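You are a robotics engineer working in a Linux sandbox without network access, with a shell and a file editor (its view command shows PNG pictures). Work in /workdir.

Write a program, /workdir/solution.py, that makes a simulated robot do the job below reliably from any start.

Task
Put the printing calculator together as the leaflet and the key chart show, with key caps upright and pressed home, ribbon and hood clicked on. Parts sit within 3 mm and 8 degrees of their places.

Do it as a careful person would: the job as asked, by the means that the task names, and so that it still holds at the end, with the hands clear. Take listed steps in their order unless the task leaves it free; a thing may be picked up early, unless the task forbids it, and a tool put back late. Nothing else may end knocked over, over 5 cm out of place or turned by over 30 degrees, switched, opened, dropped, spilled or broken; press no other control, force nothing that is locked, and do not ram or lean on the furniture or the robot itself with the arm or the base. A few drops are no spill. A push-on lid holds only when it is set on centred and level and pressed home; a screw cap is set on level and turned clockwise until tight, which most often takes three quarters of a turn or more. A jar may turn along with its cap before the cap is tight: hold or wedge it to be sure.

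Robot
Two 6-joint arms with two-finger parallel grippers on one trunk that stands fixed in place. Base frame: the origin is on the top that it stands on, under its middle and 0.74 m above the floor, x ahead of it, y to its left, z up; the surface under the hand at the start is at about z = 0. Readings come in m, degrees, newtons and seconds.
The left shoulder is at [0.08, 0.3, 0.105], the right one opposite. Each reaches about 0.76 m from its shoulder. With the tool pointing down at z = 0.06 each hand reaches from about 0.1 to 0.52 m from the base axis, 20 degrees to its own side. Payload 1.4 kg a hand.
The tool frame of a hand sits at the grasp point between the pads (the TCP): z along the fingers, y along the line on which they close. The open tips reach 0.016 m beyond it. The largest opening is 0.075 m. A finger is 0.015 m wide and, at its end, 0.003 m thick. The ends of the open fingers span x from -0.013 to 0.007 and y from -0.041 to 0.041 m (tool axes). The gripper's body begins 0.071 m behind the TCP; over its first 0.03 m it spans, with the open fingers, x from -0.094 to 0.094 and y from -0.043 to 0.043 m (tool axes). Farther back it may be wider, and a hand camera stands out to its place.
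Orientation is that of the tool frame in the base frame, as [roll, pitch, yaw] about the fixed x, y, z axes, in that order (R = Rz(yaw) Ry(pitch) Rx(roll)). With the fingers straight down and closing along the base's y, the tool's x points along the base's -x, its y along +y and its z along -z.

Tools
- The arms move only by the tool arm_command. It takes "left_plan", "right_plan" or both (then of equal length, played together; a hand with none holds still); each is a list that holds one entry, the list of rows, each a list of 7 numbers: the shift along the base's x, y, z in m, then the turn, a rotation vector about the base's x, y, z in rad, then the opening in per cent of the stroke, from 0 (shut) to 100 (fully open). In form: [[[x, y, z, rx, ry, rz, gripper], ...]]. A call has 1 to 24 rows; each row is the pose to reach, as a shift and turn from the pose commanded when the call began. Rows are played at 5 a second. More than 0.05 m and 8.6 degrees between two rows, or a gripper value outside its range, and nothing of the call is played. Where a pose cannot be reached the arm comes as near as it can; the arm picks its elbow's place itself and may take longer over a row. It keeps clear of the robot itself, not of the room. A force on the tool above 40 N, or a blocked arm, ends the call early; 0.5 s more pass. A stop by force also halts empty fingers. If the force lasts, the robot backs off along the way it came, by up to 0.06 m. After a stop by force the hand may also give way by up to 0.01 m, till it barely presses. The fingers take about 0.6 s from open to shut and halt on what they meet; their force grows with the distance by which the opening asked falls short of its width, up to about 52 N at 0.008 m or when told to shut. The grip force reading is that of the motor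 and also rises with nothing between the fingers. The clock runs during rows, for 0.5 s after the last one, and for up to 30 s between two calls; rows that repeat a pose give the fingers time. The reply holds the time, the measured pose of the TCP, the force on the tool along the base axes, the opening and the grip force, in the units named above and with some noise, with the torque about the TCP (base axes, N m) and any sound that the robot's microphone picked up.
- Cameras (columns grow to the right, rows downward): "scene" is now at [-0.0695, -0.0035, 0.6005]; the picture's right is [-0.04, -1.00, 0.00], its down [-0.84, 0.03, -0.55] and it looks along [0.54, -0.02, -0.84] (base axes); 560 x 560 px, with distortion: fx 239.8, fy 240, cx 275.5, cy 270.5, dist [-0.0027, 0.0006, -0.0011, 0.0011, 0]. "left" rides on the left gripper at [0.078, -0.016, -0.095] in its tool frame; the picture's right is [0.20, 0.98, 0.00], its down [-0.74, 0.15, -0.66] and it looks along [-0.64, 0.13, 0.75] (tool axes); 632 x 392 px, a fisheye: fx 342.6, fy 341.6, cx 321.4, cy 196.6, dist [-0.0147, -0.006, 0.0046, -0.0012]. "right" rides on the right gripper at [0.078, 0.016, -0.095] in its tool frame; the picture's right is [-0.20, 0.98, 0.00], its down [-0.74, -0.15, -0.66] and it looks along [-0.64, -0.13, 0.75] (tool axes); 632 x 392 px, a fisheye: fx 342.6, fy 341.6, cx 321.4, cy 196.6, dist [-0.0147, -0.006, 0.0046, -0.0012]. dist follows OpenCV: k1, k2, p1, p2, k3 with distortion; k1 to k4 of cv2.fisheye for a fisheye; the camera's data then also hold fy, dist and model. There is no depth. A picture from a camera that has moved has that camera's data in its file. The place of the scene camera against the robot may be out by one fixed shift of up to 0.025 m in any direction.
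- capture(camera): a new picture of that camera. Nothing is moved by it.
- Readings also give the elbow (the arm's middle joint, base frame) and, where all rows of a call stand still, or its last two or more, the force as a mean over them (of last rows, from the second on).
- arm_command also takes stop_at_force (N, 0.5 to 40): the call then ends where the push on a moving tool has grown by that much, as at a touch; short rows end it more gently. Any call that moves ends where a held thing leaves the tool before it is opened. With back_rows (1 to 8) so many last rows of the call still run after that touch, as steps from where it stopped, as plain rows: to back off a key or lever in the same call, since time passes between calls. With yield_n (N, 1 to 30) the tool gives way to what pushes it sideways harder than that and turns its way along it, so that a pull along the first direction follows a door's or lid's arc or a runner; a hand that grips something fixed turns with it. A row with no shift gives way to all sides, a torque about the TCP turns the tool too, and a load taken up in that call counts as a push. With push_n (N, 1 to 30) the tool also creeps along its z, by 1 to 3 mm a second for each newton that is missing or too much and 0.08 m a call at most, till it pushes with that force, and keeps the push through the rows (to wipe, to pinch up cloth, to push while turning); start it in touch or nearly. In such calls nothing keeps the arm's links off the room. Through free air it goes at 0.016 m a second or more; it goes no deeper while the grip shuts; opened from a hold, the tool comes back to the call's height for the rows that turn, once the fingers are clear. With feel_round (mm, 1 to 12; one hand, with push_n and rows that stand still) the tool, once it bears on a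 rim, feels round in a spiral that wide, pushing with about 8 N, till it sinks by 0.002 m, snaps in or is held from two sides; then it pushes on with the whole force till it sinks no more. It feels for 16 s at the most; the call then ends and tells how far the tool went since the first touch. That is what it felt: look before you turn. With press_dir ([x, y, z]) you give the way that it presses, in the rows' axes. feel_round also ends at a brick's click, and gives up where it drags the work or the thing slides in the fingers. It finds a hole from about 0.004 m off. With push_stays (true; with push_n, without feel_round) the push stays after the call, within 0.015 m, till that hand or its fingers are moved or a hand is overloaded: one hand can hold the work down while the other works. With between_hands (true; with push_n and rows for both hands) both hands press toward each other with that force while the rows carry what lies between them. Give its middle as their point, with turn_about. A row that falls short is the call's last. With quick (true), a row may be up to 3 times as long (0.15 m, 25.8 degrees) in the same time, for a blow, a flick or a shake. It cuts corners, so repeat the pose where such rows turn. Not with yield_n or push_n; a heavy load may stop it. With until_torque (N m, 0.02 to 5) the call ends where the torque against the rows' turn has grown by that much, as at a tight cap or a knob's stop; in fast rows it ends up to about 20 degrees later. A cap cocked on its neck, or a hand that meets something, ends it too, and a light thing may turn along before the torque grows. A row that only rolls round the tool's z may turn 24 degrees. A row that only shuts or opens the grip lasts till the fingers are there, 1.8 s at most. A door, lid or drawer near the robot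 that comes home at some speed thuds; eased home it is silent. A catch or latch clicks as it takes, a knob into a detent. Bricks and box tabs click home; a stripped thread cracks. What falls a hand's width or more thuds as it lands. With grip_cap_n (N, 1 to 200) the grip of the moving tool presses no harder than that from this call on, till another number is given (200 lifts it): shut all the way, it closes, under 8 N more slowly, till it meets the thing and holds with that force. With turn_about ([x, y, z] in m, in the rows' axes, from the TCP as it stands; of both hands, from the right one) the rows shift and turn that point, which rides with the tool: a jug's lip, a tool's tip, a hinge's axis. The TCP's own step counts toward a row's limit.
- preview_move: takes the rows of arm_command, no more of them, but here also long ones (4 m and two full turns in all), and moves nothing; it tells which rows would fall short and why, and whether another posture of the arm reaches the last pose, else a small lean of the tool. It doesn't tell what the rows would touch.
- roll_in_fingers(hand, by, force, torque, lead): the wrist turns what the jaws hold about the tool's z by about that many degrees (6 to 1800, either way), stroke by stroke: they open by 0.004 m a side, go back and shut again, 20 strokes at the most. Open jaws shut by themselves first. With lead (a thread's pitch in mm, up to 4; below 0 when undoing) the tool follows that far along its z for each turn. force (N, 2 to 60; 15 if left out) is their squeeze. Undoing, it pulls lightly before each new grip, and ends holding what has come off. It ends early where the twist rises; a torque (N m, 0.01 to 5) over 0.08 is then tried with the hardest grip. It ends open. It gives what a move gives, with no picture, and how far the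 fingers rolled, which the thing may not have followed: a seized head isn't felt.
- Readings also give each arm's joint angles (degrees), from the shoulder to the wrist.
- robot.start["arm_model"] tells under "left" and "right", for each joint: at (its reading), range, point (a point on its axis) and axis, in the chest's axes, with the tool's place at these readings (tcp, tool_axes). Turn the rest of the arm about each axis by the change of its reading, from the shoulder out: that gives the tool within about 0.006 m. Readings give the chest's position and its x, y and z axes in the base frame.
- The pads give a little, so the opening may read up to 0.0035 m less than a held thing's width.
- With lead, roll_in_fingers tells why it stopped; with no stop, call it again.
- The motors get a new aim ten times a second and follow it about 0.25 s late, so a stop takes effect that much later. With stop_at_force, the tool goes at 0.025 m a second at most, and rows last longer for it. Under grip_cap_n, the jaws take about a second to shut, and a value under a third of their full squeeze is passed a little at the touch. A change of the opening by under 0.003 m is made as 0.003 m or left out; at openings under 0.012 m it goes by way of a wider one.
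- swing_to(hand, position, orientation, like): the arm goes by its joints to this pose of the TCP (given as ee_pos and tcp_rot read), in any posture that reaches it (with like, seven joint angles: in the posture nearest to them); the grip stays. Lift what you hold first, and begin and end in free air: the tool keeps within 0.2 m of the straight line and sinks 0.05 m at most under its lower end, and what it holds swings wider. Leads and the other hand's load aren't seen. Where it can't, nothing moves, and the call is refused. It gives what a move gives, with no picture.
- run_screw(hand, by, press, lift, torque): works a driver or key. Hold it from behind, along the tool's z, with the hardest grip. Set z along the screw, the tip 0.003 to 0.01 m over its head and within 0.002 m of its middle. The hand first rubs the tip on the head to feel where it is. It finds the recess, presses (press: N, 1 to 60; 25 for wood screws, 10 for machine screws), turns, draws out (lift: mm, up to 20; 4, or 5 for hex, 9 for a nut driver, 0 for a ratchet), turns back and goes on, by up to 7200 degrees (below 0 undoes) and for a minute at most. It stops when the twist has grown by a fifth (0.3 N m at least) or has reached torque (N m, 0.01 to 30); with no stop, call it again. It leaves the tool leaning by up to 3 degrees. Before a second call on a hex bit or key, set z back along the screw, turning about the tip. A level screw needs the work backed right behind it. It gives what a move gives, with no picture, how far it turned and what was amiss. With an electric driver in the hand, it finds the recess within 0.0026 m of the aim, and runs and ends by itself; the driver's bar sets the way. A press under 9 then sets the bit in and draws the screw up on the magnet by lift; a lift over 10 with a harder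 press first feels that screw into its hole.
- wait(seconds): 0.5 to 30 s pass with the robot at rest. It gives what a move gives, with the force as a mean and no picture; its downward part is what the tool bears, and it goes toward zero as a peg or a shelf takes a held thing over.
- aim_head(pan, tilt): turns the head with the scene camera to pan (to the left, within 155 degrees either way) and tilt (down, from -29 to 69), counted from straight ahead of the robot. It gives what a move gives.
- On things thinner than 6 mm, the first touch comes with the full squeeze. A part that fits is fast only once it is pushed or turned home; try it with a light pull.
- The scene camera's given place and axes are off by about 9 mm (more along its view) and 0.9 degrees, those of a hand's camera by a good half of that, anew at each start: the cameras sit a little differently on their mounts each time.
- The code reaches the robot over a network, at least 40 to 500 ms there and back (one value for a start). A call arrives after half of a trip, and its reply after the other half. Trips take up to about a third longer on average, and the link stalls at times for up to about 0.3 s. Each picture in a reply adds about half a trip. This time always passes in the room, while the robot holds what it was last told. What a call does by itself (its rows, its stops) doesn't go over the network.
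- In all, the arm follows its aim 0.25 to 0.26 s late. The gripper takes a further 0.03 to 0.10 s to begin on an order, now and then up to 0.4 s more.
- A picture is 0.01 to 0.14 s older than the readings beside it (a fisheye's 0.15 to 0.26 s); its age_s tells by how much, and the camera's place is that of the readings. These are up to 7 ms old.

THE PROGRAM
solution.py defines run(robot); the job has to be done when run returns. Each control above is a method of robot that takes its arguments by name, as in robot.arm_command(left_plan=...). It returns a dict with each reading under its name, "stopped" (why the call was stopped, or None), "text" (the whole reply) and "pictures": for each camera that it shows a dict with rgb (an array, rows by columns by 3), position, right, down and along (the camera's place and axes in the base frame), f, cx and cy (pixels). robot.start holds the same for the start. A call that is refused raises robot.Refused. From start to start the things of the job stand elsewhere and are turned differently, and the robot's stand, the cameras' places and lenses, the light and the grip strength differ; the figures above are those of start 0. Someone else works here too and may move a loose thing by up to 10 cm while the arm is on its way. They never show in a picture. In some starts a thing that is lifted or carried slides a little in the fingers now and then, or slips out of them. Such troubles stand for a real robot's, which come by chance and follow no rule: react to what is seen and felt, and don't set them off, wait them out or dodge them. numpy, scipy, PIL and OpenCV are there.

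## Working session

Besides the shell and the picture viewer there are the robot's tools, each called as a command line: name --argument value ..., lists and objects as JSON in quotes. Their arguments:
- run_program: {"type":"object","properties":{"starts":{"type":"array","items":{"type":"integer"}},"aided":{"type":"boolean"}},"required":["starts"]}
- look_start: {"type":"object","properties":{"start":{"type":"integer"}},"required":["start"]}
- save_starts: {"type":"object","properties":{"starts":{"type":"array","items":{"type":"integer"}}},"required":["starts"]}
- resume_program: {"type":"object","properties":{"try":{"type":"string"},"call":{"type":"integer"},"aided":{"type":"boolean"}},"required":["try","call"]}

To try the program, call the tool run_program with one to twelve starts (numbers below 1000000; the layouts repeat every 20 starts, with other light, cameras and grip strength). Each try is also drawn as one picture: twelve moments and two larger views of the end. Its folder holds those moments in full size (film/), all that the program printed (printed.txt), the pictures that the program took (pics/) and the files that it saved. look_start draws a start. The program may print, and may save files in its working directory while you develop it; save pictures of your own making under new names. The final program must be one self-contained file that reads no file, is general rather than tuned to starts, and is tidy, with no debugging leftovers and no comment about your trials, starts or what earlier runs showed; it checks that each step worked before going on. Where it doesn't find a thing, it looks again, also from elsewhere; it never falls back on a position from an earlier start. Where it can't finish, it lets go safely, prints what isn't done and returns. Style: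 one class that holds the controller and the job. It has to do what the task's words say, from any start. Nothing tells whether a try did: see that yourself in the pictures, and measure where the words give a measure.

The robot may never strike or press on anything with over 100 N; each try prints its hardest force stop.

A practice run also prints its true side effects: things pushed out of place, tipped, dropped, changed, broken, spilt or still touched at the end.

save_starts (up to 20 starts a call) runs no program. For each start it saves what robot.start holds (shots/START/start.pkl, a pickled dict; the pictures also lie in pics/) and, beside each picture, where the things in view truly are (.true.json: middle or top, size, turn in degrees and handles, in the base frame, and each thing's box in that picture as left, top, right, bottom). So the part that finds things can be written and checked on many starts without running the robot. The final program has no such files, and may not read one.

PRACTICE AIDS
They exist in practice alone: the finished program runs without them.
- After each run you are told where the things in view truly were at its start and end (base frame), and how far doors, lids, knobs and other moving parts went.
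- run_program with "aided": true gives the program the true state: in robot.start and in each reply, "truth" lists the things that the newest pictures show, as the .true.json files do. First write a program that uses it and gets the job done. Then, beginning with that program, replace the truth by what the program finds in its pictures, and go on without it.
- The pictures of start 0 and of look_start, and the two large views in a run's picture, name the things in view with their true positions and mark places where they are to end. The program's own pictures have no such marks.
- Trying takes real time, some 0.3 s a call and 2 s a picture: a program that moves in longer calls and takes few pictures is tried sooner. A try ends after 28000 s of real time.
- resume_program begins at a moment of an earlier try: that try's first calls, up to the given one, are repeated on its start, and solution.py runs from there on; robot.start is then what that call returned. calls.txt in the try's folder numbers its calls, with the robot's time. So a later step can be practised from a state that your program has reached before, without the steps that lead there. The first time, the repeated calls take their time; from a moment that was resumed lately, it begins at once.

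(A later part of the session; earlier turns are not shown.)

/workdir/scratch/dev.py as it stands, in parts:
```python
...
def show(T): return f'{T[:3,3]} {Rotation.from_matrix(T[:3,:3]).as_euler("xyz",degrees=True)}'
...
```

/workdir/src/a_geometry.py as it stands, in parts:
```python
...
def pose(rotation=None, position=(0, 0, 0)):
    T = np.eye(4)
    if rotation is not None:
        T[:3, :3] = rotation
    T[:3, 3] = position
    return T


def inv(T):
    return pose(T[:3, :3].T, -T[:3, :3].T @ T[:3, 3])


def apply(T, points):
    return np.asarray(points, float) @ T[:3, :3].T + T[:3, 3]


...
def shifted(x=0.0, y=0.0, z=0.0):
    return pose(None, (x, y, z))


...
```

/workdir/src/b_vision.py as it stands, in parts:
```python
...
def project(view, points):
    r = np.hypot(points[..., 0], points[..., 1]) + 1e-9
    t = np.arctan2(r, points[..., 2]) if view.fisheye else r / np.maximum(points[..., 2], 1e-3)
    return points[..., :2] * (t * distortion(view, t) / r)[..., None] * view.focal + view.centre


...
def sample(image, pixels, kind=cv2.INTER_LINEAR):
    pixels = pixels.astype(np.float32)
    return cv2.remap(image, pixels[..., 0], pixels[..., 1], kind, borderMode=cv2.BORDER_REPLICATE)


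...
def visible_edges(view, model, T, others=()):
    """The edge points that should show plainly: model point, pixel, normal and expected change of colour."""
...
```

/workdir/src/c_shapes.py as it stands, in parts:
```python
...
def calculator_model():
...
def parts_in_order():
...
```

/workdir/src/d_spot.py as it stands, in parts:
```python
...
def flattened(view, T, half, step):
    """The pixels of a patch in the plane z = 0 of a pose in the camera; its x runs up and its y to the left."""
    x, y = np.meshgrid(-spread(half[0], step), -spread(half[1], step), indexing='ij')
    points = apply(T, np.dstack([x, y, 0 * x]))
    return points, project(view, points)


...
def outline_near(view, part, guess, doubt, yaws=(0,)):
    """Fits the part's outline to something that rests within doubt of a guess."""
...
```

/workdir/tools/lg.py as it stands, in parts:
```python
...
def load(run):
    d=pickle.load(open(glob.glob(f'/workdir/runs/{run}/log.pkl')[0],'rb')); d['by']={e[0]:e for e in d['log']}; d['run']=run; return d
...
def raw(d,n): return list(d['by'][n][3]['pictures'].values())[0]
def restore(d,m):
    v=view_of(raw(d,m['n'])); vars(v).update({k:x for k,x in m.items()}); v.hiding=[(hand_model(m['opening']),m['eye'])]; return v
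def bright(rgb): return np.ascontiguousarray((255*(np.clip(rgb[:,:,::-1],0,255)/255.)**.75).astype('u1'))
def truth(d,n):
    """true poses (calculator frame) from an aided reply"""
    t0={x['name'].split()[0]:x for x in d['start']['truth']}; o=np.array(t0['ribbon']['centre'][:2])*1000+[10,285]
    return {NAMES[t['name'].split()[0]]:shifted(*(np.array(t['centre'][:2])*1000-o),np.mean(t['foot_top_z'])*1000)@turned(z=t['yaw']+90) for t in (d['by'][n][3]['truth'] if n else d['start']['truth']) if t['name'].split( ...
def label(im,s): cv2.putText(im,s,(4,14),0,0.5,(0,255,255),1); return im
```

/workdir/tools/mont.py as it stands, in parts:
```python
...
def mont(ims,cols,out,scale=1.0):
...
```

```bash
cd /workdir; echo ---1; cut -c1-170 runs/014_start1/notes.txt | awk '$1<120' | tail -n +5 | grep -v "^[0-9]* scan \[('[0-9T+-]" ; echo ---3; cut -c1-170 runs/014_start3/notes.txt | grep -v '^ \|Traceback\|Error' | tail -n +5; echo ---14; cut -c1-170 runs/014_start14/notes.txt | grep -v '^ \|Traceback\|Error\|scan' 
```

```text
---1
32 scan [('hood', 0.93), ('hood', 0.48), ('-', 0.45), ('+', 0.33), ('6', 0.32)]
48 scan [('hood', 0.95), ('roll', 0.86), ('ribbon', 0.81), ('-', 0.47), ('-', 0.45), ('-', 0.41), ('hood', 0.06)]
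48 == plan ribbon ('right', array([ 0.  , 10.  ,  0.  , 13.56,  6.  ])) [ -10.8  -286.45   11.75] [ 0.    0.   -0.34]
50 scan [('ribbon', 0.84), ('hood', 0.36)]
55 picked 0.71 [ 2.58  0.   12.8 ] [-179.78  -10.21  179.66] 55.0
57   off [ 1.24  0.09 34.81 -0.15 -0.47 -0.09] inhand [ 2.07  0.13 11.71] depth 0.0 shares 0.67 0.58 276 F [0.1, 0.3, 0.1]
59   off [-1.06  0.92 13.08 -0.45 -0.47 -0.02] inhand [ 1.79 -0.23 12.03] depth 0.0 shares 0.72 0.63 351 F [1.2, 1.0, 0.4]
61   off [ 0.07  0.36  1.55 -0.23 -0.03 -0.32] inhand [ 2.02 -0.01 11.84] depth 0.0 shares 0.94 0.6 364 F [1.3, 1.5, 4.3]
63    # arm_command None ['heard: snap']
64   pressed True F [-2.3, -2.7, -3.1]
67 sits ribbon True [-0.23  0.14  0.5  -0.41  0.02 -0.66] 0.82 0.57 308
67 == plan hood ('right', array([90.  , 10.  ,  0.  ,  9.41,  9.94])) [  71.26 -195.96   15.94] [ 0.    0.   -0.06]
69 == plan hood ('right', array([90.  , 10.  ,  0.  ,  9.41,  9.08])) [  72.06 -233.92   15.08] [0.   0.   0.39]
80 picked 0.91 [ 1.35  0.   10.99] [169.8   -0.04 -90.16] 51.2
82   off [ 0.68 -2.33 37.42 -0.26 -0.53  0.17] inhand [ 1.19 -0.11 10.82] depth 0.0 shares 0.76 0.82 613 F [0.1, -0.1, -0.2]
84   off [ 1.08 -0.12 22.83 -0.34 -0.09  0.07] inhand [ 1.24 -0.01 10.79] depth 0.0 shares 0.74 0.81 624 F [0.3, 0.9, 0.7]
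86   off [ 0.23 -0.22  1.44  0.34 -0.66  0.09] inhand [ 1.25  0.02 10.85] depth 0.0 shares 0.93 0.75 577 F [0.7, 1.2, 3.4]
87    # arm_command None ['heard: snap']
88   pressed True F [-5.5, -2.9, -3.3]
91 sits hood True [ 0.08 -0.02 -0.03  0.01 -0.43  0.09] 0.96 0.69 605
91 == plan roll ('right', array([90.  , 10.  , 12.  , 15.11,  7.02])) [  -9.42 -186.06   28.53] [ 0.    0.   -0.17]
103 scan []
119 scan [('roll', 0.78)]
119 == plan roll ('right', array([90.  , 10.  , 12.  , 15.11,  7.02])) [  -7.86 -216.81   27.46] [0.   0.   0.48]
---3
22 == plan ribbon ('right', array([ 0.  , 30.  ,  0.  , 20.34,  6.  ])) [  -8.85 -289.49   11.94] [ 0.    0.   -0.34]
24 scan [('ribbon', 0.81), ('roll', 0.75), ('hood', 0.25), ('+', 0.11), ('hood', 0.05)]
33 picked 0.67 [ 2.42  0.   12.57] [ 179.95  -30.15 -179.7 ] 55.1
35   off [ 2.36  0.62 23.71 -0.79  1.37  0.13] inhand [ 2.15  0.05 12.55] depth 0.0 shares 0.6 0.54 310 F [1.5, 1.9, 0.3]
37   off [-0.39  0.85 20.17  0.12 -1.04  0.29] inhand [ 2.31  0.06 12.58] depth 0.0 shares 0.42 0.57 368 F [0.1, 1.2, 0.1]
39   off [-0.31  0.17  5.96  0.24 -0.69 -0.14] inhand [ 2.3  -0.02 12.54] depth 0.0 shares 0.39 0.58 420 F [1.6, 1.6, 0.5]

---14
22 == plan ribbon ('right', array([ 0.  , 10.  ,  0.  , 18.27,  6.  ])) [  -9.89 -286.46   11.82] [ 0.    0.   -0.18]
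29 picked 0.63 [-0.36  0.   11.74] [ 179.81  -10.24 -179.81] 55.1
31   off [ 0.96 -1.57 32.8   0.17 -1.03  0.2 ] inhand [-1.04  0.13 12.54] depth 0.0 shares 0.66 0.6 343 F [-1.7, -1.4, -1.0]
33   off [-0.88  0.81 16.62 -0.66  0.18 -0.2 ] inhand [-1.04 -0.01 12.57] depth 0.0 shares 0.7 0.61 382 F [0.3, -0.2, 0.1]
35   off [-0.09 -0.35  1.64  0.45  0.01  0.26] inhand [-0.44 -0.08 11.89] depth 0.0 shares 0.95 0.63 415 F [0.4, 0.0, 3.5]
36    # arm_command None ['heard: snap']
37   pressed True F [-1.7, -1.7, -0.9]
40 sits ribbon True [-0.25  0.04  0.49 -0.38  0.3  -0.06] 0.85 0.61 386
40 == plan hood ('right', array([90.  , 10.  ,  0.  , 13.08,  9.94])) [  72.69 -192.97   15.94] [0.  0.  0.1]
42 == plan hood ('right', array([90.  , 10.  ,  0.  , 13.08,  9.25])) [  72.91 -232.55   15.25] [0.  0.  0.1]
54 == plan hood ('right', array([90.  , 10.  ,  0.  , 13.08, 10.  ])) [  74.71 -230.1    17.48] [0.   0.   0.14]
56 == plan hood ('right', array([90.  , 10.  ,  0.  , 13.08, 10.  ])) [  74.84 -191.34   17.05] [0.   0.   0.14]
68 == plan hood ('right', array([90.  , 10.  ,  0.  , 13.08, 10.  ])) [  75.01 -230.59   17.31] [0.   0.   0.11]
79 picked 0.83 [10.63  0.    9.8 ] [169.81   0.13 -90.02] 51.3
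81   off [ 2.11 -4.15 39.25  0.14 -0.36  0.06] inhand [13.67  0.17  8.95] depth 0.0 shares 0.92 0.87 631 F [1.3, 0.3, 0.4]
83   off [-0.41 -0.19 25.13 -0.33 -0.16  0.02] inhand [13.69  0.14  8.94] depth 0.0 shares 0.99 0.86 636 F [-0.2, -0.1, -0.3]
85   off [ 0.41 -0.27  1.02  0.05  0.02 -0.21] inhand [13.68  0.14  8.99] depth 0.0 shares 0.98 0.84 631 F [2.7, 2.5, 6.7]
86    # arm_command None ['heard: snap']
87   pressed True F [-3.6, -1.4, -1.4]
90 sits hood True [ 0.23  1.48 -0.02  0.4  -0.12 -0.16] 0.99 0.71 633
90 == plan roll ('right', array([90.  ,  0.  , 12.  , 12.54,  6.81])) [  -9.39 -185.36   28.76] [0. 0. 0.]
97 picked 0.86 [-0.28  0.    6.35] [-179.89  -12.18  -90.26] 47.6
99   off [ 1.33  0.17 40.19  1.28  0.39  0.06] inhand [-1.    0.16  4.1 ] depth 0.0 shares 0.88 0.89 461 F [0.2, 0.4, -0.8]
101   off [-0.46  2.36 34.34  0.73 -0.99 -0.23] inhand [-0.89  0.22  3.96] depth 0.0 shares 0.83 0.87 390 F [0.4, 0.9, 5.0]
103   off [ 0.11  2.1  34.    1.35 -0.59  0.58] inhand [-0.97  0.19  4.  ] depth 0.0 shares 0.87 0.88 391 F [-1.4, 0.1, 7.1]
105   off [ 2.94 -1.16 26.83  3.29 -1.03 -1.35] inhand [-1.88 -0.48  6.7 ] depth 0.0 shares 0.49 0.86 357 F [-3.4, -1.1, 8.8]
107   off [ 5.18 -3.12 22.64 -0.14 -1.47 -0.69] inhand [-2.25 -0.5   9.05] depth 0.0 shares 0.42 0.86 353 F [-1.6, -0.3, 9.3]
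109   off [ 3.83 -1.84 18.54  0.7  -0.34 -1.04] inhand [-3.01 -0.66  9.06] depth 0.0 shares 0.45 0.85 368 F [0.2, 0.4, 7.6]
111   off [-5.15 -1.33 13.13  0.12  1.83  0.74] inhand [-3.04 -0.54  8.27] depth 0.0 shares 0.45 0.83 464 F [0.9, 0.5, 4.7]
113   off [-4.73 -0.93 14.68  1.74  1.71  1.21] inhand [-2.97 -0.37  6.75] depth 0.0 shares 0.46 0.83 460 F [1.4, 1.1, 3.1]
115   off [-2.34 -0.37 24.87  1.72  0.27  0.67] inhand [-2.81 -0.3   6.43] depth 0.0 shares 0.58 0.85 451 F [0.0, -0.8, 4.0]
117   off [-2.02  0.22 25.99  1.3  -0.15  0.28] inhand [-2.93 -0.35  6.41] depth 0.0 shares 0.52 0.87 468 F [-1.0, -1.0, 4.5]
119   off [-2.67  0.7  28.65  2.09  0.1   1.21] inhand [-2.78 -0.06  4.83] depth 0.0 shares 0.51 0.87 471 F [-2.2, 0.9, 5.1]
121   off [-1.94 -0.01 17.01  1.97  0.72  1.14] inhand [-1.59  0.41  4.02] depth 0.0 shares 0.61 0.88 421 F [0.3, -0.6, 0.0]
123   off [-0.78  0.58  4.11  1.07 -1.69  1.01] inhand [-1.22  0.46  3.6 ] depth 0.0 shares 0.67 0.91 297 F [-1.5, 1.3, 5.1]
124   pressed True F [-3.4, -0.7, 1.6]
127 sits roll True [ 0.72  0.56  1.87 -1.07  0.4  -0.28] 0.62 0.81 389
127 == plan 7 ('left', array([-90.  ,  10.  ,   0.  ,  11.07,   4.24])) [  6.76 196.34  10.74] [ 0.    0.   94.66]
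135 picked 0.87 [ 1.52  0.   13.14] [-169.86   -0.21   90.55] 16.3
137   off [ 4.83 -0.31 32.36 -0.1  -0.06  0.84] inhand [ 0.36  0.12 11.72] depth 0.0 shares 0.69 0.73 672 F [3.5, -3.9, 2.0]
139   off [-3.03 -0.55 10.07  0.25 -0.31 -0.7 ] inhand [ 0.39  0.09 11.76] depth 0.0 shares 0.66 0.69 653 F [1.1, -0.7, 0.1]
141   off [-0.98 -0.8  10.66  0.07 -0.11  0.14] inhand [ 0.19  0.15 11.96] depth 0.0 shares 0.64 0.72 684 F [0.5, -1.4, 0.5]
143   off [ 0.52 -0.81  0.95 -0.47 -0.25  0.65] inhand [ 0.17  0.16 11.77] depth 0.0 shares 0.6 0.71 666 F [0.6, -0.8, 2.7]
144    # arm_command None ['heard: snap']
145   pressed True F [-2.3, 1.2, -1.7]
148 sits 7 True [ 0.11 -0.89 -0.52 -3.22 -1.05 -0.29] 0.92 0.67 705
148 == plan 8 ('right', array([ 0.  , 10.  ,  0.  , 21.34,  4.32])) [ -95.19 -229.55   10.82] [ 0.    0.   -2.33]
156 picked 0.72 [ 0.53  0.   11.75] [-179.83   -9.93  178.94] 16.0
158   off [ 5.03  0.85 31.08  0.41 -0.24 -0.66] inhand [-1.46  0.33 12.24] depth 0.0 shares 0.65 0.77 597 F [1.0, -0.8, 0.4]
160   off [-2.72 -0.56 10.87 -0.61  0.06  0.66] inhand [-1.52  0.2  12.24] depth 0.0 shares 0.62 0.77 640 F [-0.4, 0.8, 0.4]
162   off [ 0.47 -0.19 13.19 -0.38 -0.1  -0.04] inhand [-1.63  0.24 12.4 ] depth 0.0 shares 0.64 0.8 660 F [-0.1, -0.9, 0.5]
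164   off [ 3.89  0.34 -2.76  0.39 -2.35 -0.27] inhand [-3.4   0.1  15.16] depth 0.0 shares 0.64 0.74 620 F [0.6, 0.5, 3.9]
165    # arm_command None ['heard: snap']
166   pressed True F [-1.0, -2.4, -2.7]
169 sits 8 True [ 0.62 -0.1  -0.71 -0.41 -2.61 -2.05] 0.98 0.74 601
169 == plan 9 ('left', array([ 0.  , 30.  ,  0.  , 19.37,  3.85])) [  7.09 317.83  10.35] [  0.     0.   -84.92]
181 picked 0.76 [ 2.35  0.   11.57] [-179.99  -29.87 -179.94] 16.3
183   off [-1.17  1.19 26.79  1.07  1.49 -0.91] inhand [3.54 0.42 8.6 ] depth 0.0 shares 0.76 0.65 413 F [2.2, -3.7, 1.5]
185   off [-0.76 -0.32 12.92  0.14  0.41 -0.28] inhand [3.47 0.39 8.46] depth 0.0 shares 0.71 0.63 451 F [0.2, -0.9, 0.2]
187   off [-0.6  -1.46  6.44 -1.32 -0.27 -0.28] inhand [3.6  0.29 8.3 ] depth 0.0 shares 0.76 0.63 461 F [-0.2, -0.5, 3.7]
189   off [ 1.   -0.26  5.65 -0.11 -0.14  0.17] inhand [3.41 0.47 8.59] depth 1.1 shares 0.73 0.62 452 F [0.5, -1.0, 3.6]
191   off [ 1.68  0.25  0.33  0.64 -2.83  0.41] inhand [3.73 0.52 8.83] depth 0.2 shares 0.91 0.61 438 F [2.1, -5.0, 3.0]
192    # arm_command None ['heard: snap']
193   pressed True F [0.3, 1.3, -2.4]
196 sits 9 True [ 1.75  0.42 -1.08 -0.25 -4.15 -0.6 ] 0.94 0.57 304
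196 == plan - ('right', array([ 0.  , 30.  ,  0.  , 19.93,  3.21])) [-53.29 318.37   9.71] [ 0.    0.   97.56]
208 picked 0.5 [ 8.84  0.   16.09] [-179.45  -30.76 -179.76] 16.3
210   off [-3.17  1.   24.38  0.43  0.41  0.85] inhand [ 9.42 -0.49 15.71] depth 0.0 shares 0.6 0.67 308 F [0.9, 1.1, 0.5]
212   off [ 7.73 -2.01 21.28  0.46 -0.58 -1.26] inhand [ 0.21 -0.01 12.25] depth 0.0 shares 0.57 0.67 331 F [1.0, -0.1, 0.0]
214   off [-0.56  2.12 16.56 -0.18 -0.11  0.1 ] inhand [-0.67  0.1   8.86] depth 0.0 shares 0.58 0.66 406 F [0.2, 0.0, 0.2]
216   off [ 1.36  0.17 15.85  0.21 -0.26 -0.32] inhand [-1.4   0.12  8.46] depth 0.0 shares 0.66 0.64 381 F [0.5, 1.0, 2.0]
217    # arm_command None ['heard: snap']
218   off [ 6.59  0.94 10.22 -0.55 -3.2   0.25] inhand [-1.73  0.18  7.46] depth 0.0 shares 0.62 0.61 360 F [-1.4, -1.4, 8.5]
220   off [12.02 -0.04  7.55  0.85 -0.44  1.26] inhand [-1.28  0.32  7.53] depth 6.0 shares 0.44 0.61 411 F [-2.1, -1.4, 9.6]
```

View /workdir/runs/014_start1/film.png

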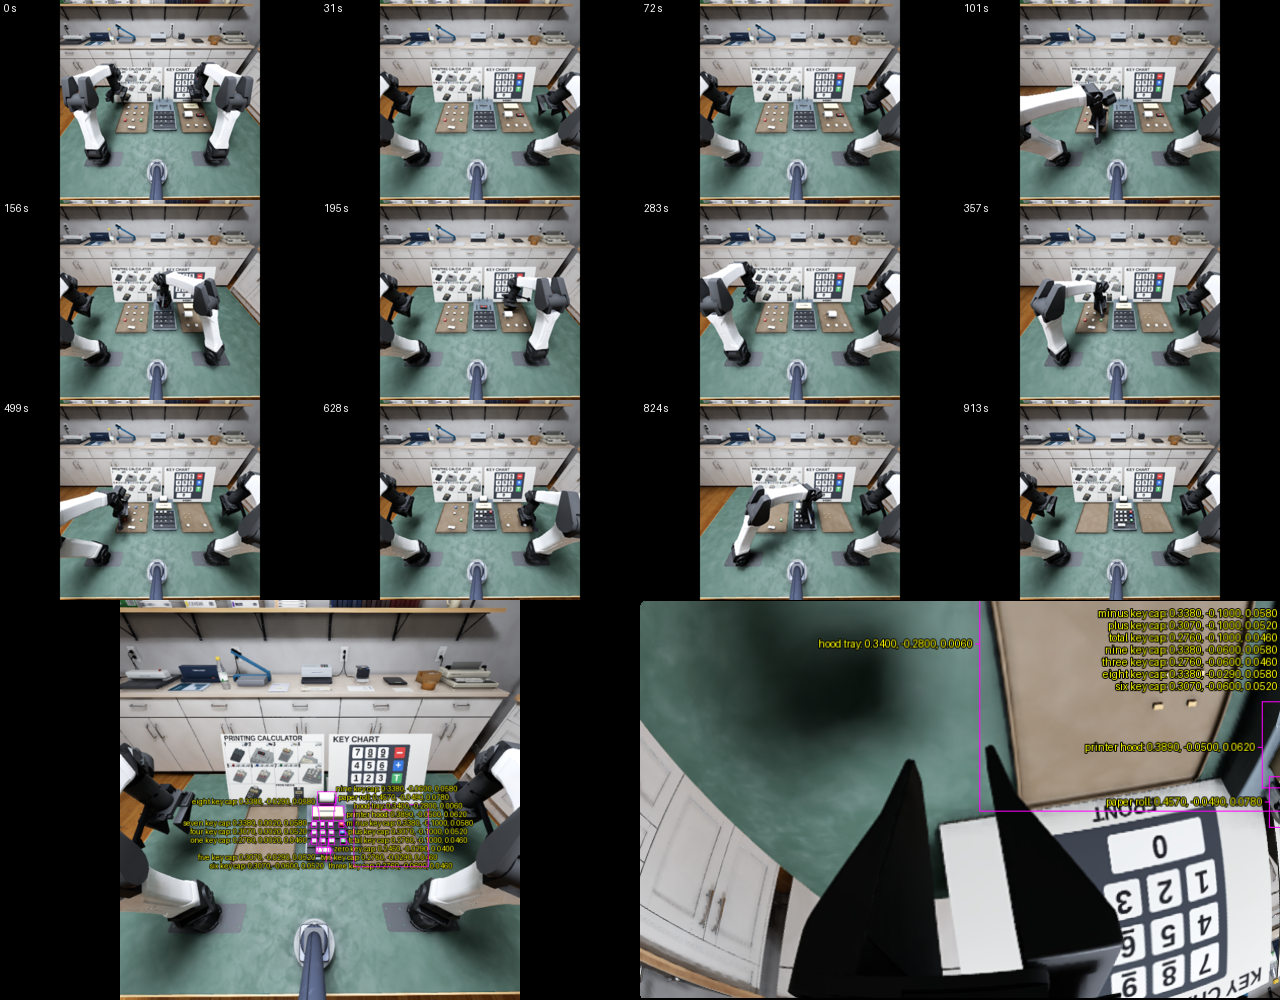

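```bash
cd /workdir && cat > tools/sv.py <<'E'
"""sv.py run n,n,n [run n,n ...]: hand views with the fitted models drawn in"""
import sys; sys.path.insert(0,'/workdir/tools')
from lg import *
C=calculator_model(); P={p.name:p for p in parts_in_order()}
def draw(d,m,zoom=0,marks=True):
    v=restore(d,m); k=3 if zoom else 1
    im=cv2.resize(bright(raw(d,m['n'])['rgb']),None,fx=k,fy=k,interpolation=cv2.INTER_CUBIC)
    def dots(model,T,col,hid):
        for q in visible_edges(v,model,T,hid).pixels: cv2.circle(im,tuple(int(x) for x in (q+.5)*k),1 if zoom else 0,col,-1)
    hid=list(v.hiding)
    if marks:
        if m['held'] and 'part' in m: dots(P[m['held']].model,m['part'].pose,(0,255,0),hid); hid.append((P[m['held']].model,m['part'].pose))
        if m['by'] in('watch','sits_right','calibrate_arm'): dots(C,v.frame,(255,255,0),hid+[(P[n].model,v.frame@P[n].seat) for n in m['fitted']])
        for s in m.get('fresh',[]): dots(s.shape.model,v.frame@s.pose,(0,255,0) if s.best>.65 else (0,0,255),hid)
        if m['by']=='pick_up' and 'name' in m: dots(P[m['name']].model,m['found'].pose,(0,255,0),hid)
    if zoom:
        c=(project(v,apply(m['eye'],[0,0,12]))*k).astype(int); im=im[max(0,c[1]-160):c[1]+160,c[0]-210:c[0]+210]
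    return label(np.ascontiguousarray(im[::-1,::-1]),f"{d['run']} {m['n']} {m['by']}")
if __name__=='__main__':
    a=sys.argv[1:]; zoom=a[0]=='-z'; a=a[zoom:]; ims=[]
    for r,ns in zip(a[::2],a[1::2]):
        d=load(r); ns=[int(x) for x in ns.split(',')]
        ims+=[draw(d,m,zoom) for m in d['views'] if m['n'] in ns]
    mont(ims,3 if zoom else 2,'/workdir/scratch/o.png')
E
python tools/sv.py 014_start14 99,103,107,111 014_start1 93,103; python - <<'E'
import pickle; s=pickle.load(open('/workdir/shots/0/start.pkl','rb')); print(s['arm_model']['left']['range'],s['arm_model']['right']['range'])
E
grep -n "" runs/014_start14/calls.txt | sed -n '98,104p' | cut -c1-200; ls runs/014_start14/film
```

```text
[[-148.0, 173.0], [-88.0, 118.0], [0.0, 0.0], [2.0, 175.0], [-88.0, 88.0], [2.0, 178.0], [-118.0, 118.0]] [[-148.0, 173.0], [-88.0, 118.0], [0.0, 0.0], [2.0, 175.0], [-88.0, 88.0], [2.0, 178.0], [-118.0, 118.0]]
98:98 226.9 s arm_command
99:99 227.0 s capture
100:100 232.5 s arm_command
101:101 232.6 s capture
102:102 238.1 s arm_command
103:103 238.2 s capture
104:104 243.7 s arm_command
00_0s.png
01_30s.png
02_55s.png
03_73s.png
04_96s.png
05_125s.png
06_168s.png
07_214s.png
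08_277s.png
09_332s.png
10_419s.png
11_503s.png
```

View /workdir/scratch/o.png

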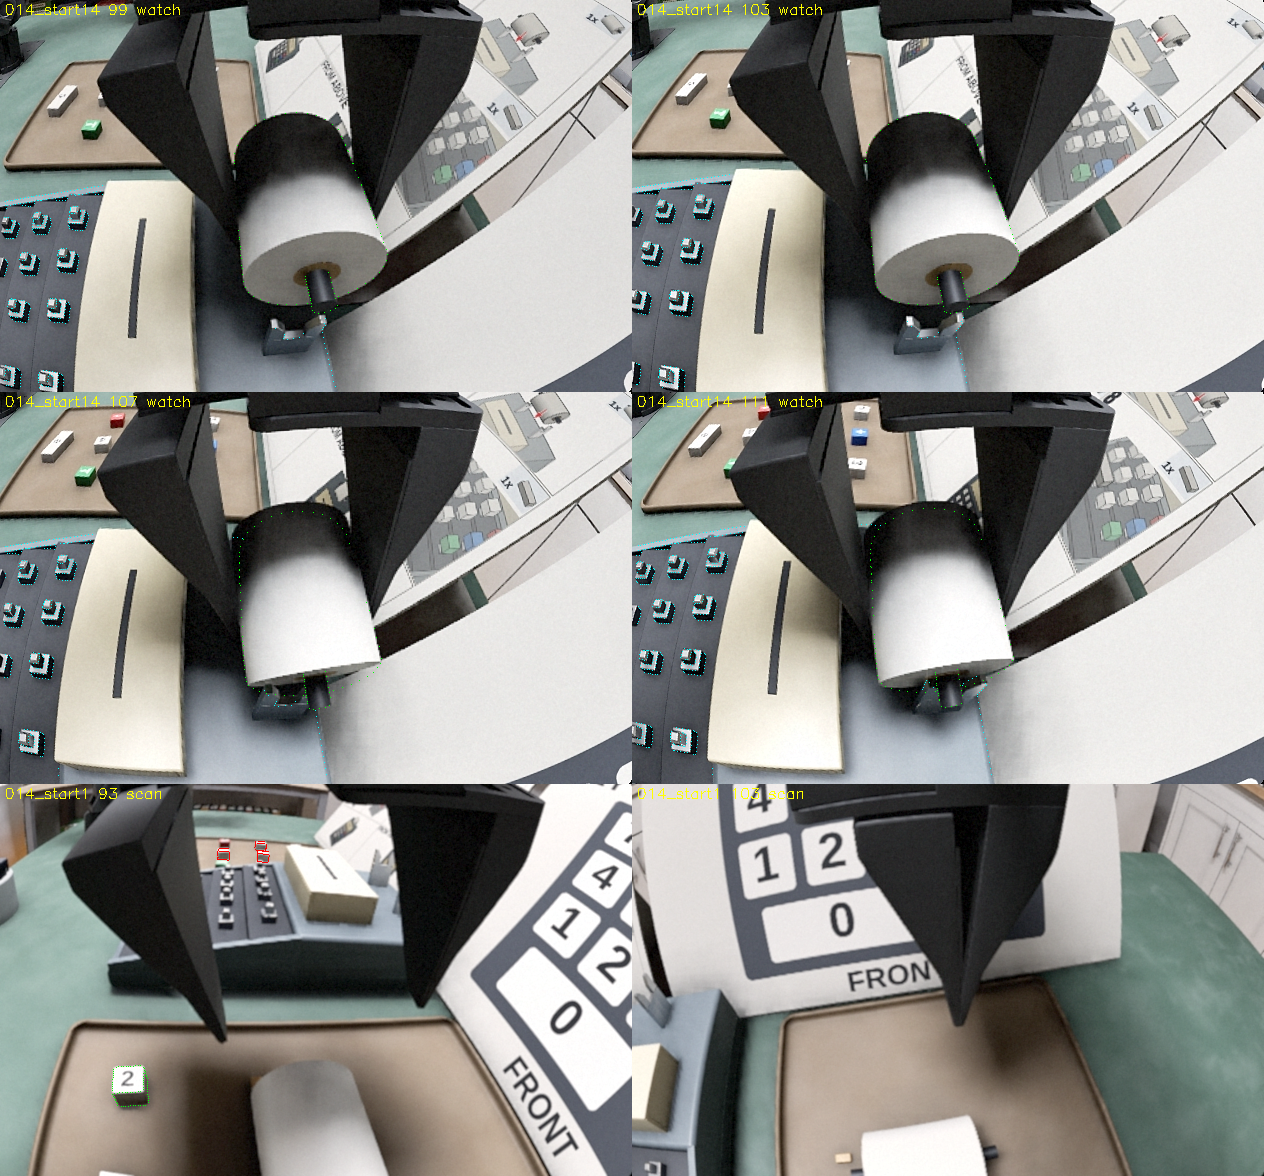

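```bash
cd /workdir && python tools/sv.py -z 014_start14 210,212,216,218,164,191 014_start3 35,39,41 014_start1 294,374,234
```

```text
(no output)
```

View /workdir/scratch/o.png

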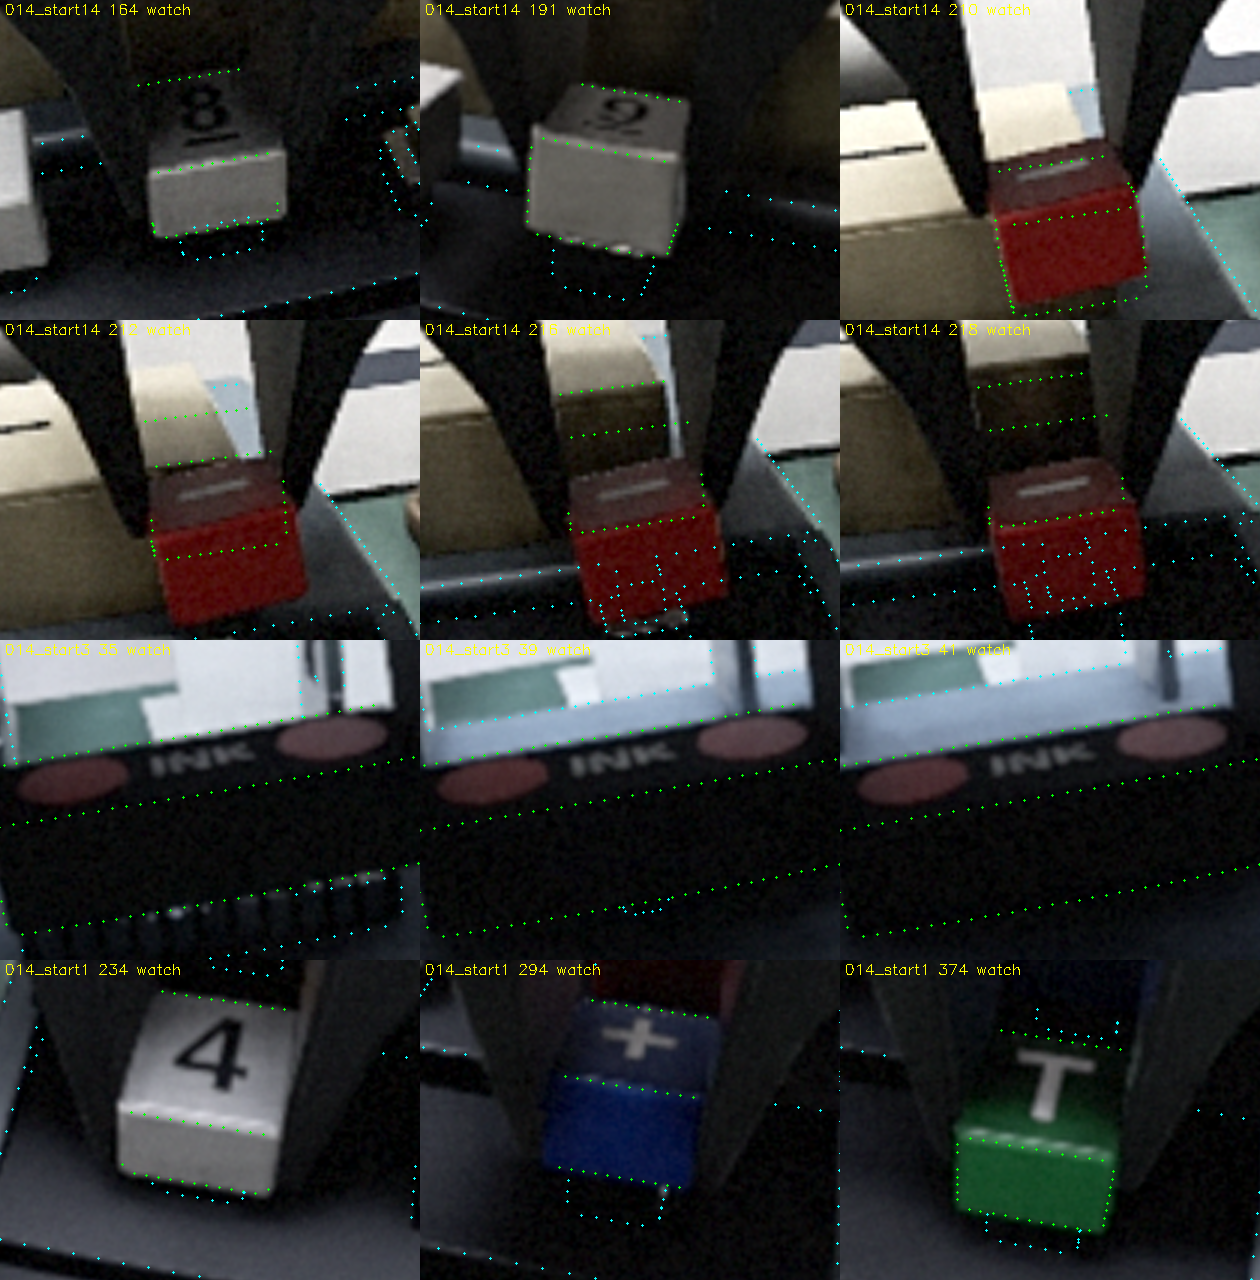

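```bash
cd /workdir && cat > scratch/f6.py <<'E'
import sys; sys.path.insert(0,'/workdir/tools')
from sv import *
d=load('014_start14'); ims=[]
for m in d['views']:
    if 68<m['n']<80:
        if m['by']=='pick_up': m['name']='hood'; print(m['n'],show(inv(m['frame'])@m['eye']),show(inv(m['frame'])@m['found'].pose),m['found'].share, d['by'][m['n']-1][3]['right_ft_force'],show(truth(d,m['n']).get('hood',np.eye(4))))
        ims.append(draw(d,m))
mont(ims,2,'scratch/o.png')
E
python scratch/f6.py
```

```text
73 [  75.18 -207.09   28.72] [-179.9    10.08  -90.04] [  74.44 -214.07   17.4 ] [-0.04 -0.01  0.14] 0.7295081967213115 [0.4, -0.5, -0.3] [  73. -230.   16.] [0. 0. 0.]
75 [  72.82 -212.68   27.1 ] [179.8   10.08 -90.14] [  74.12 -217.51   17.52] [-0.11 -0.02 -0.25] 0.6992481203007519 [1.3, 0.4, -0.2] [  73. -230.   16.] [0. 0. 0.]
77 [  73.74 -219.14   29.04] [179.88  10.06 -90.24] [  74.25 -227.89   17.53] [-0.13 -0.02 -0.22] 0.8319327731092437 [-1.1, -0.4, -0.5] [  73. -230.   16.] [0. 0. 0.]
```

View /workdir/scratch/o.png

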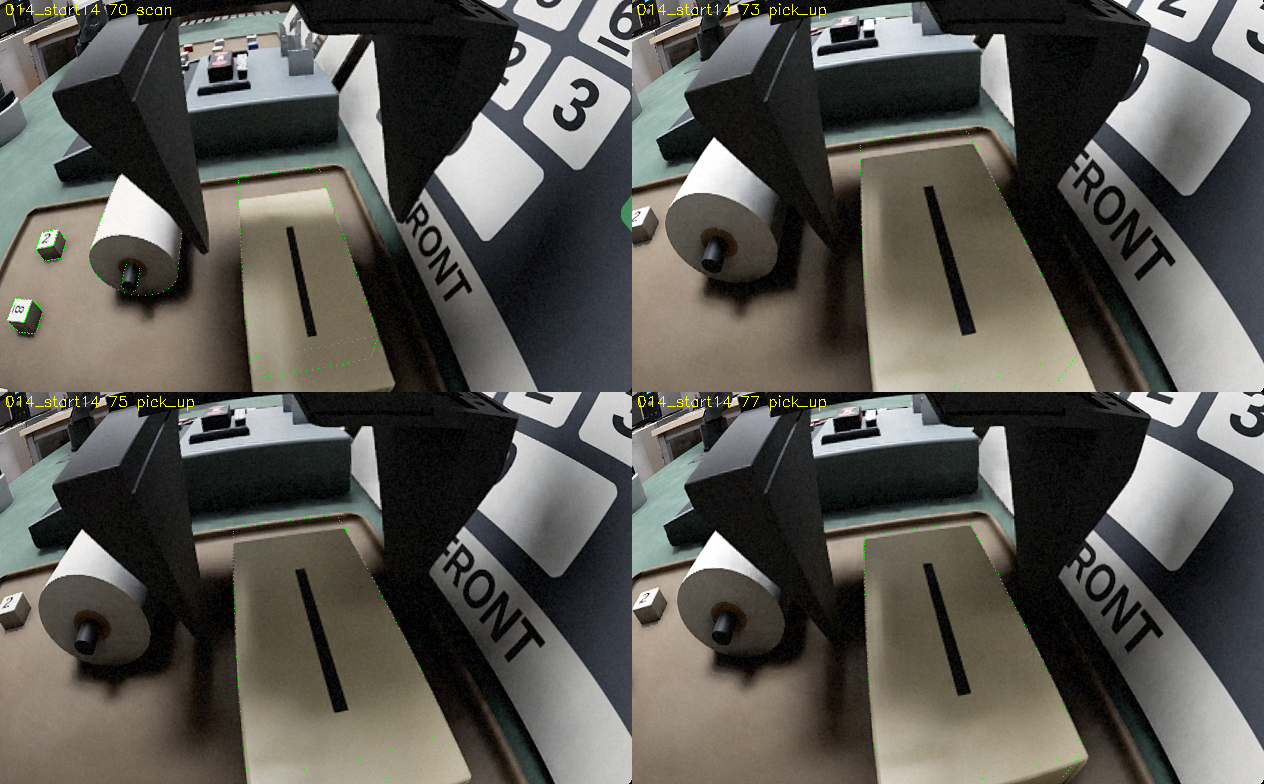

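```bash
cd /workdir && cat > scratch/f7.py <<'E'
import sys; sys.path.insert(0,'/workdir/tools')
from sv import *
d=load('011_start1'); t=truth(d,0); ims=[]
for m in d['views']:
    if m['n'] in(24,22):
        v=restore(d,m); p=P['ribbon']; f=outline_near(v,p,t['ribbon'],12)
        im=sample(v.rgb,flattened(v,f.pose@shifted(z=7.3),(13,30),0.1)[1]); red=(im[...,0]-im[...,1]); k=(red>0.5*np.percentile(red,90)).astype('u1')
        n,l,st,c=cv2.connectedComponentsWithStats(k); print([(np.round(c[i]/10-[30,13],2),round(np.sqrt(st[i,4]/np.pi)/10,2)) for i in range(1,n) if st[i,4]>3000])
    if m['n']==22:
        p=P['hood']; f=outline_near(v,p,t['hood'],6); print(f.share)
        im=sample(v.rgb,flattened(v,f.pose@shifted(z=11.8),(10,45),0.1)[1]).mean(2); k=(im<(im.min()+np.median(im))/2).astype('u1')
        n,l,st,c=cv2.connectedComponentsWithStats(k); print([(np.round(c[i]/10-[45,10],2),st[i,2:4]/10) for i in range(1,n) if st[i,4]>3000])
E
python scratch/f7.py
```

```text
[(array([17.11, -0.05]), np.float64(7.19)), (array([-17.07,   0.26]), np.float64(7.17))]
0.9467455621301775
[(array([40.43, -0.06]), array([ 9.9, 20.1])), (array([ 6.26, -0.38]), array([63.7,  5. ]))]
[(array([-16.9 ,  -0.32]), np.float64(7.24)), (array([17.17, -0.28]), np.float64(7.15))]
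```

```bash
cd /workdir && cat > scratch/f7.py <<'E'
import sys; sys.path.insert(0,'/workdir/tools')
from sv import *
for r,ns in (('014_start1',(86,91)),('014_start14',(85,90))):
  d=load(r)
  for m in d['views']:
    if m['n'] in ns:
        v=restore(d,m); p=P['hood']
        im=sample(v.rgb,flattened(v,v.frame@p.seat@shifted(z=12+(1.4 if m['by']=='watch' else 0)),(8,45),0.1)[1]).mean(2); k=(im<(im.min()+np.median(im))/2).astype('u1')
        n,l,st,c=cv2.connectedComponentsWithStats(k); print([(np.round(c[i]/10-[45,8],2),st[i,2:4]/10,st[i,4]/st[i,2]/10) for i in range(1,n) if st[i,4]>3000])
E
python scratch/f7.py
```

```text
[(array([ 0.11, -0.29]), array([63.8,  4.3]), np.float64(3.7605015673981192))]
[(array([-0.8 , -0.14]), array([63.3,  3.8]), np.float64(3.5131121642969987))]
[(array([-0.77, -0.42]), array([63.6,  4.4]), np.float64(3.7874213836477986))]
[(array([-1.22, -0.28]), array([63.7,  4.1]), np.float64(3.6183673469387756))]
```

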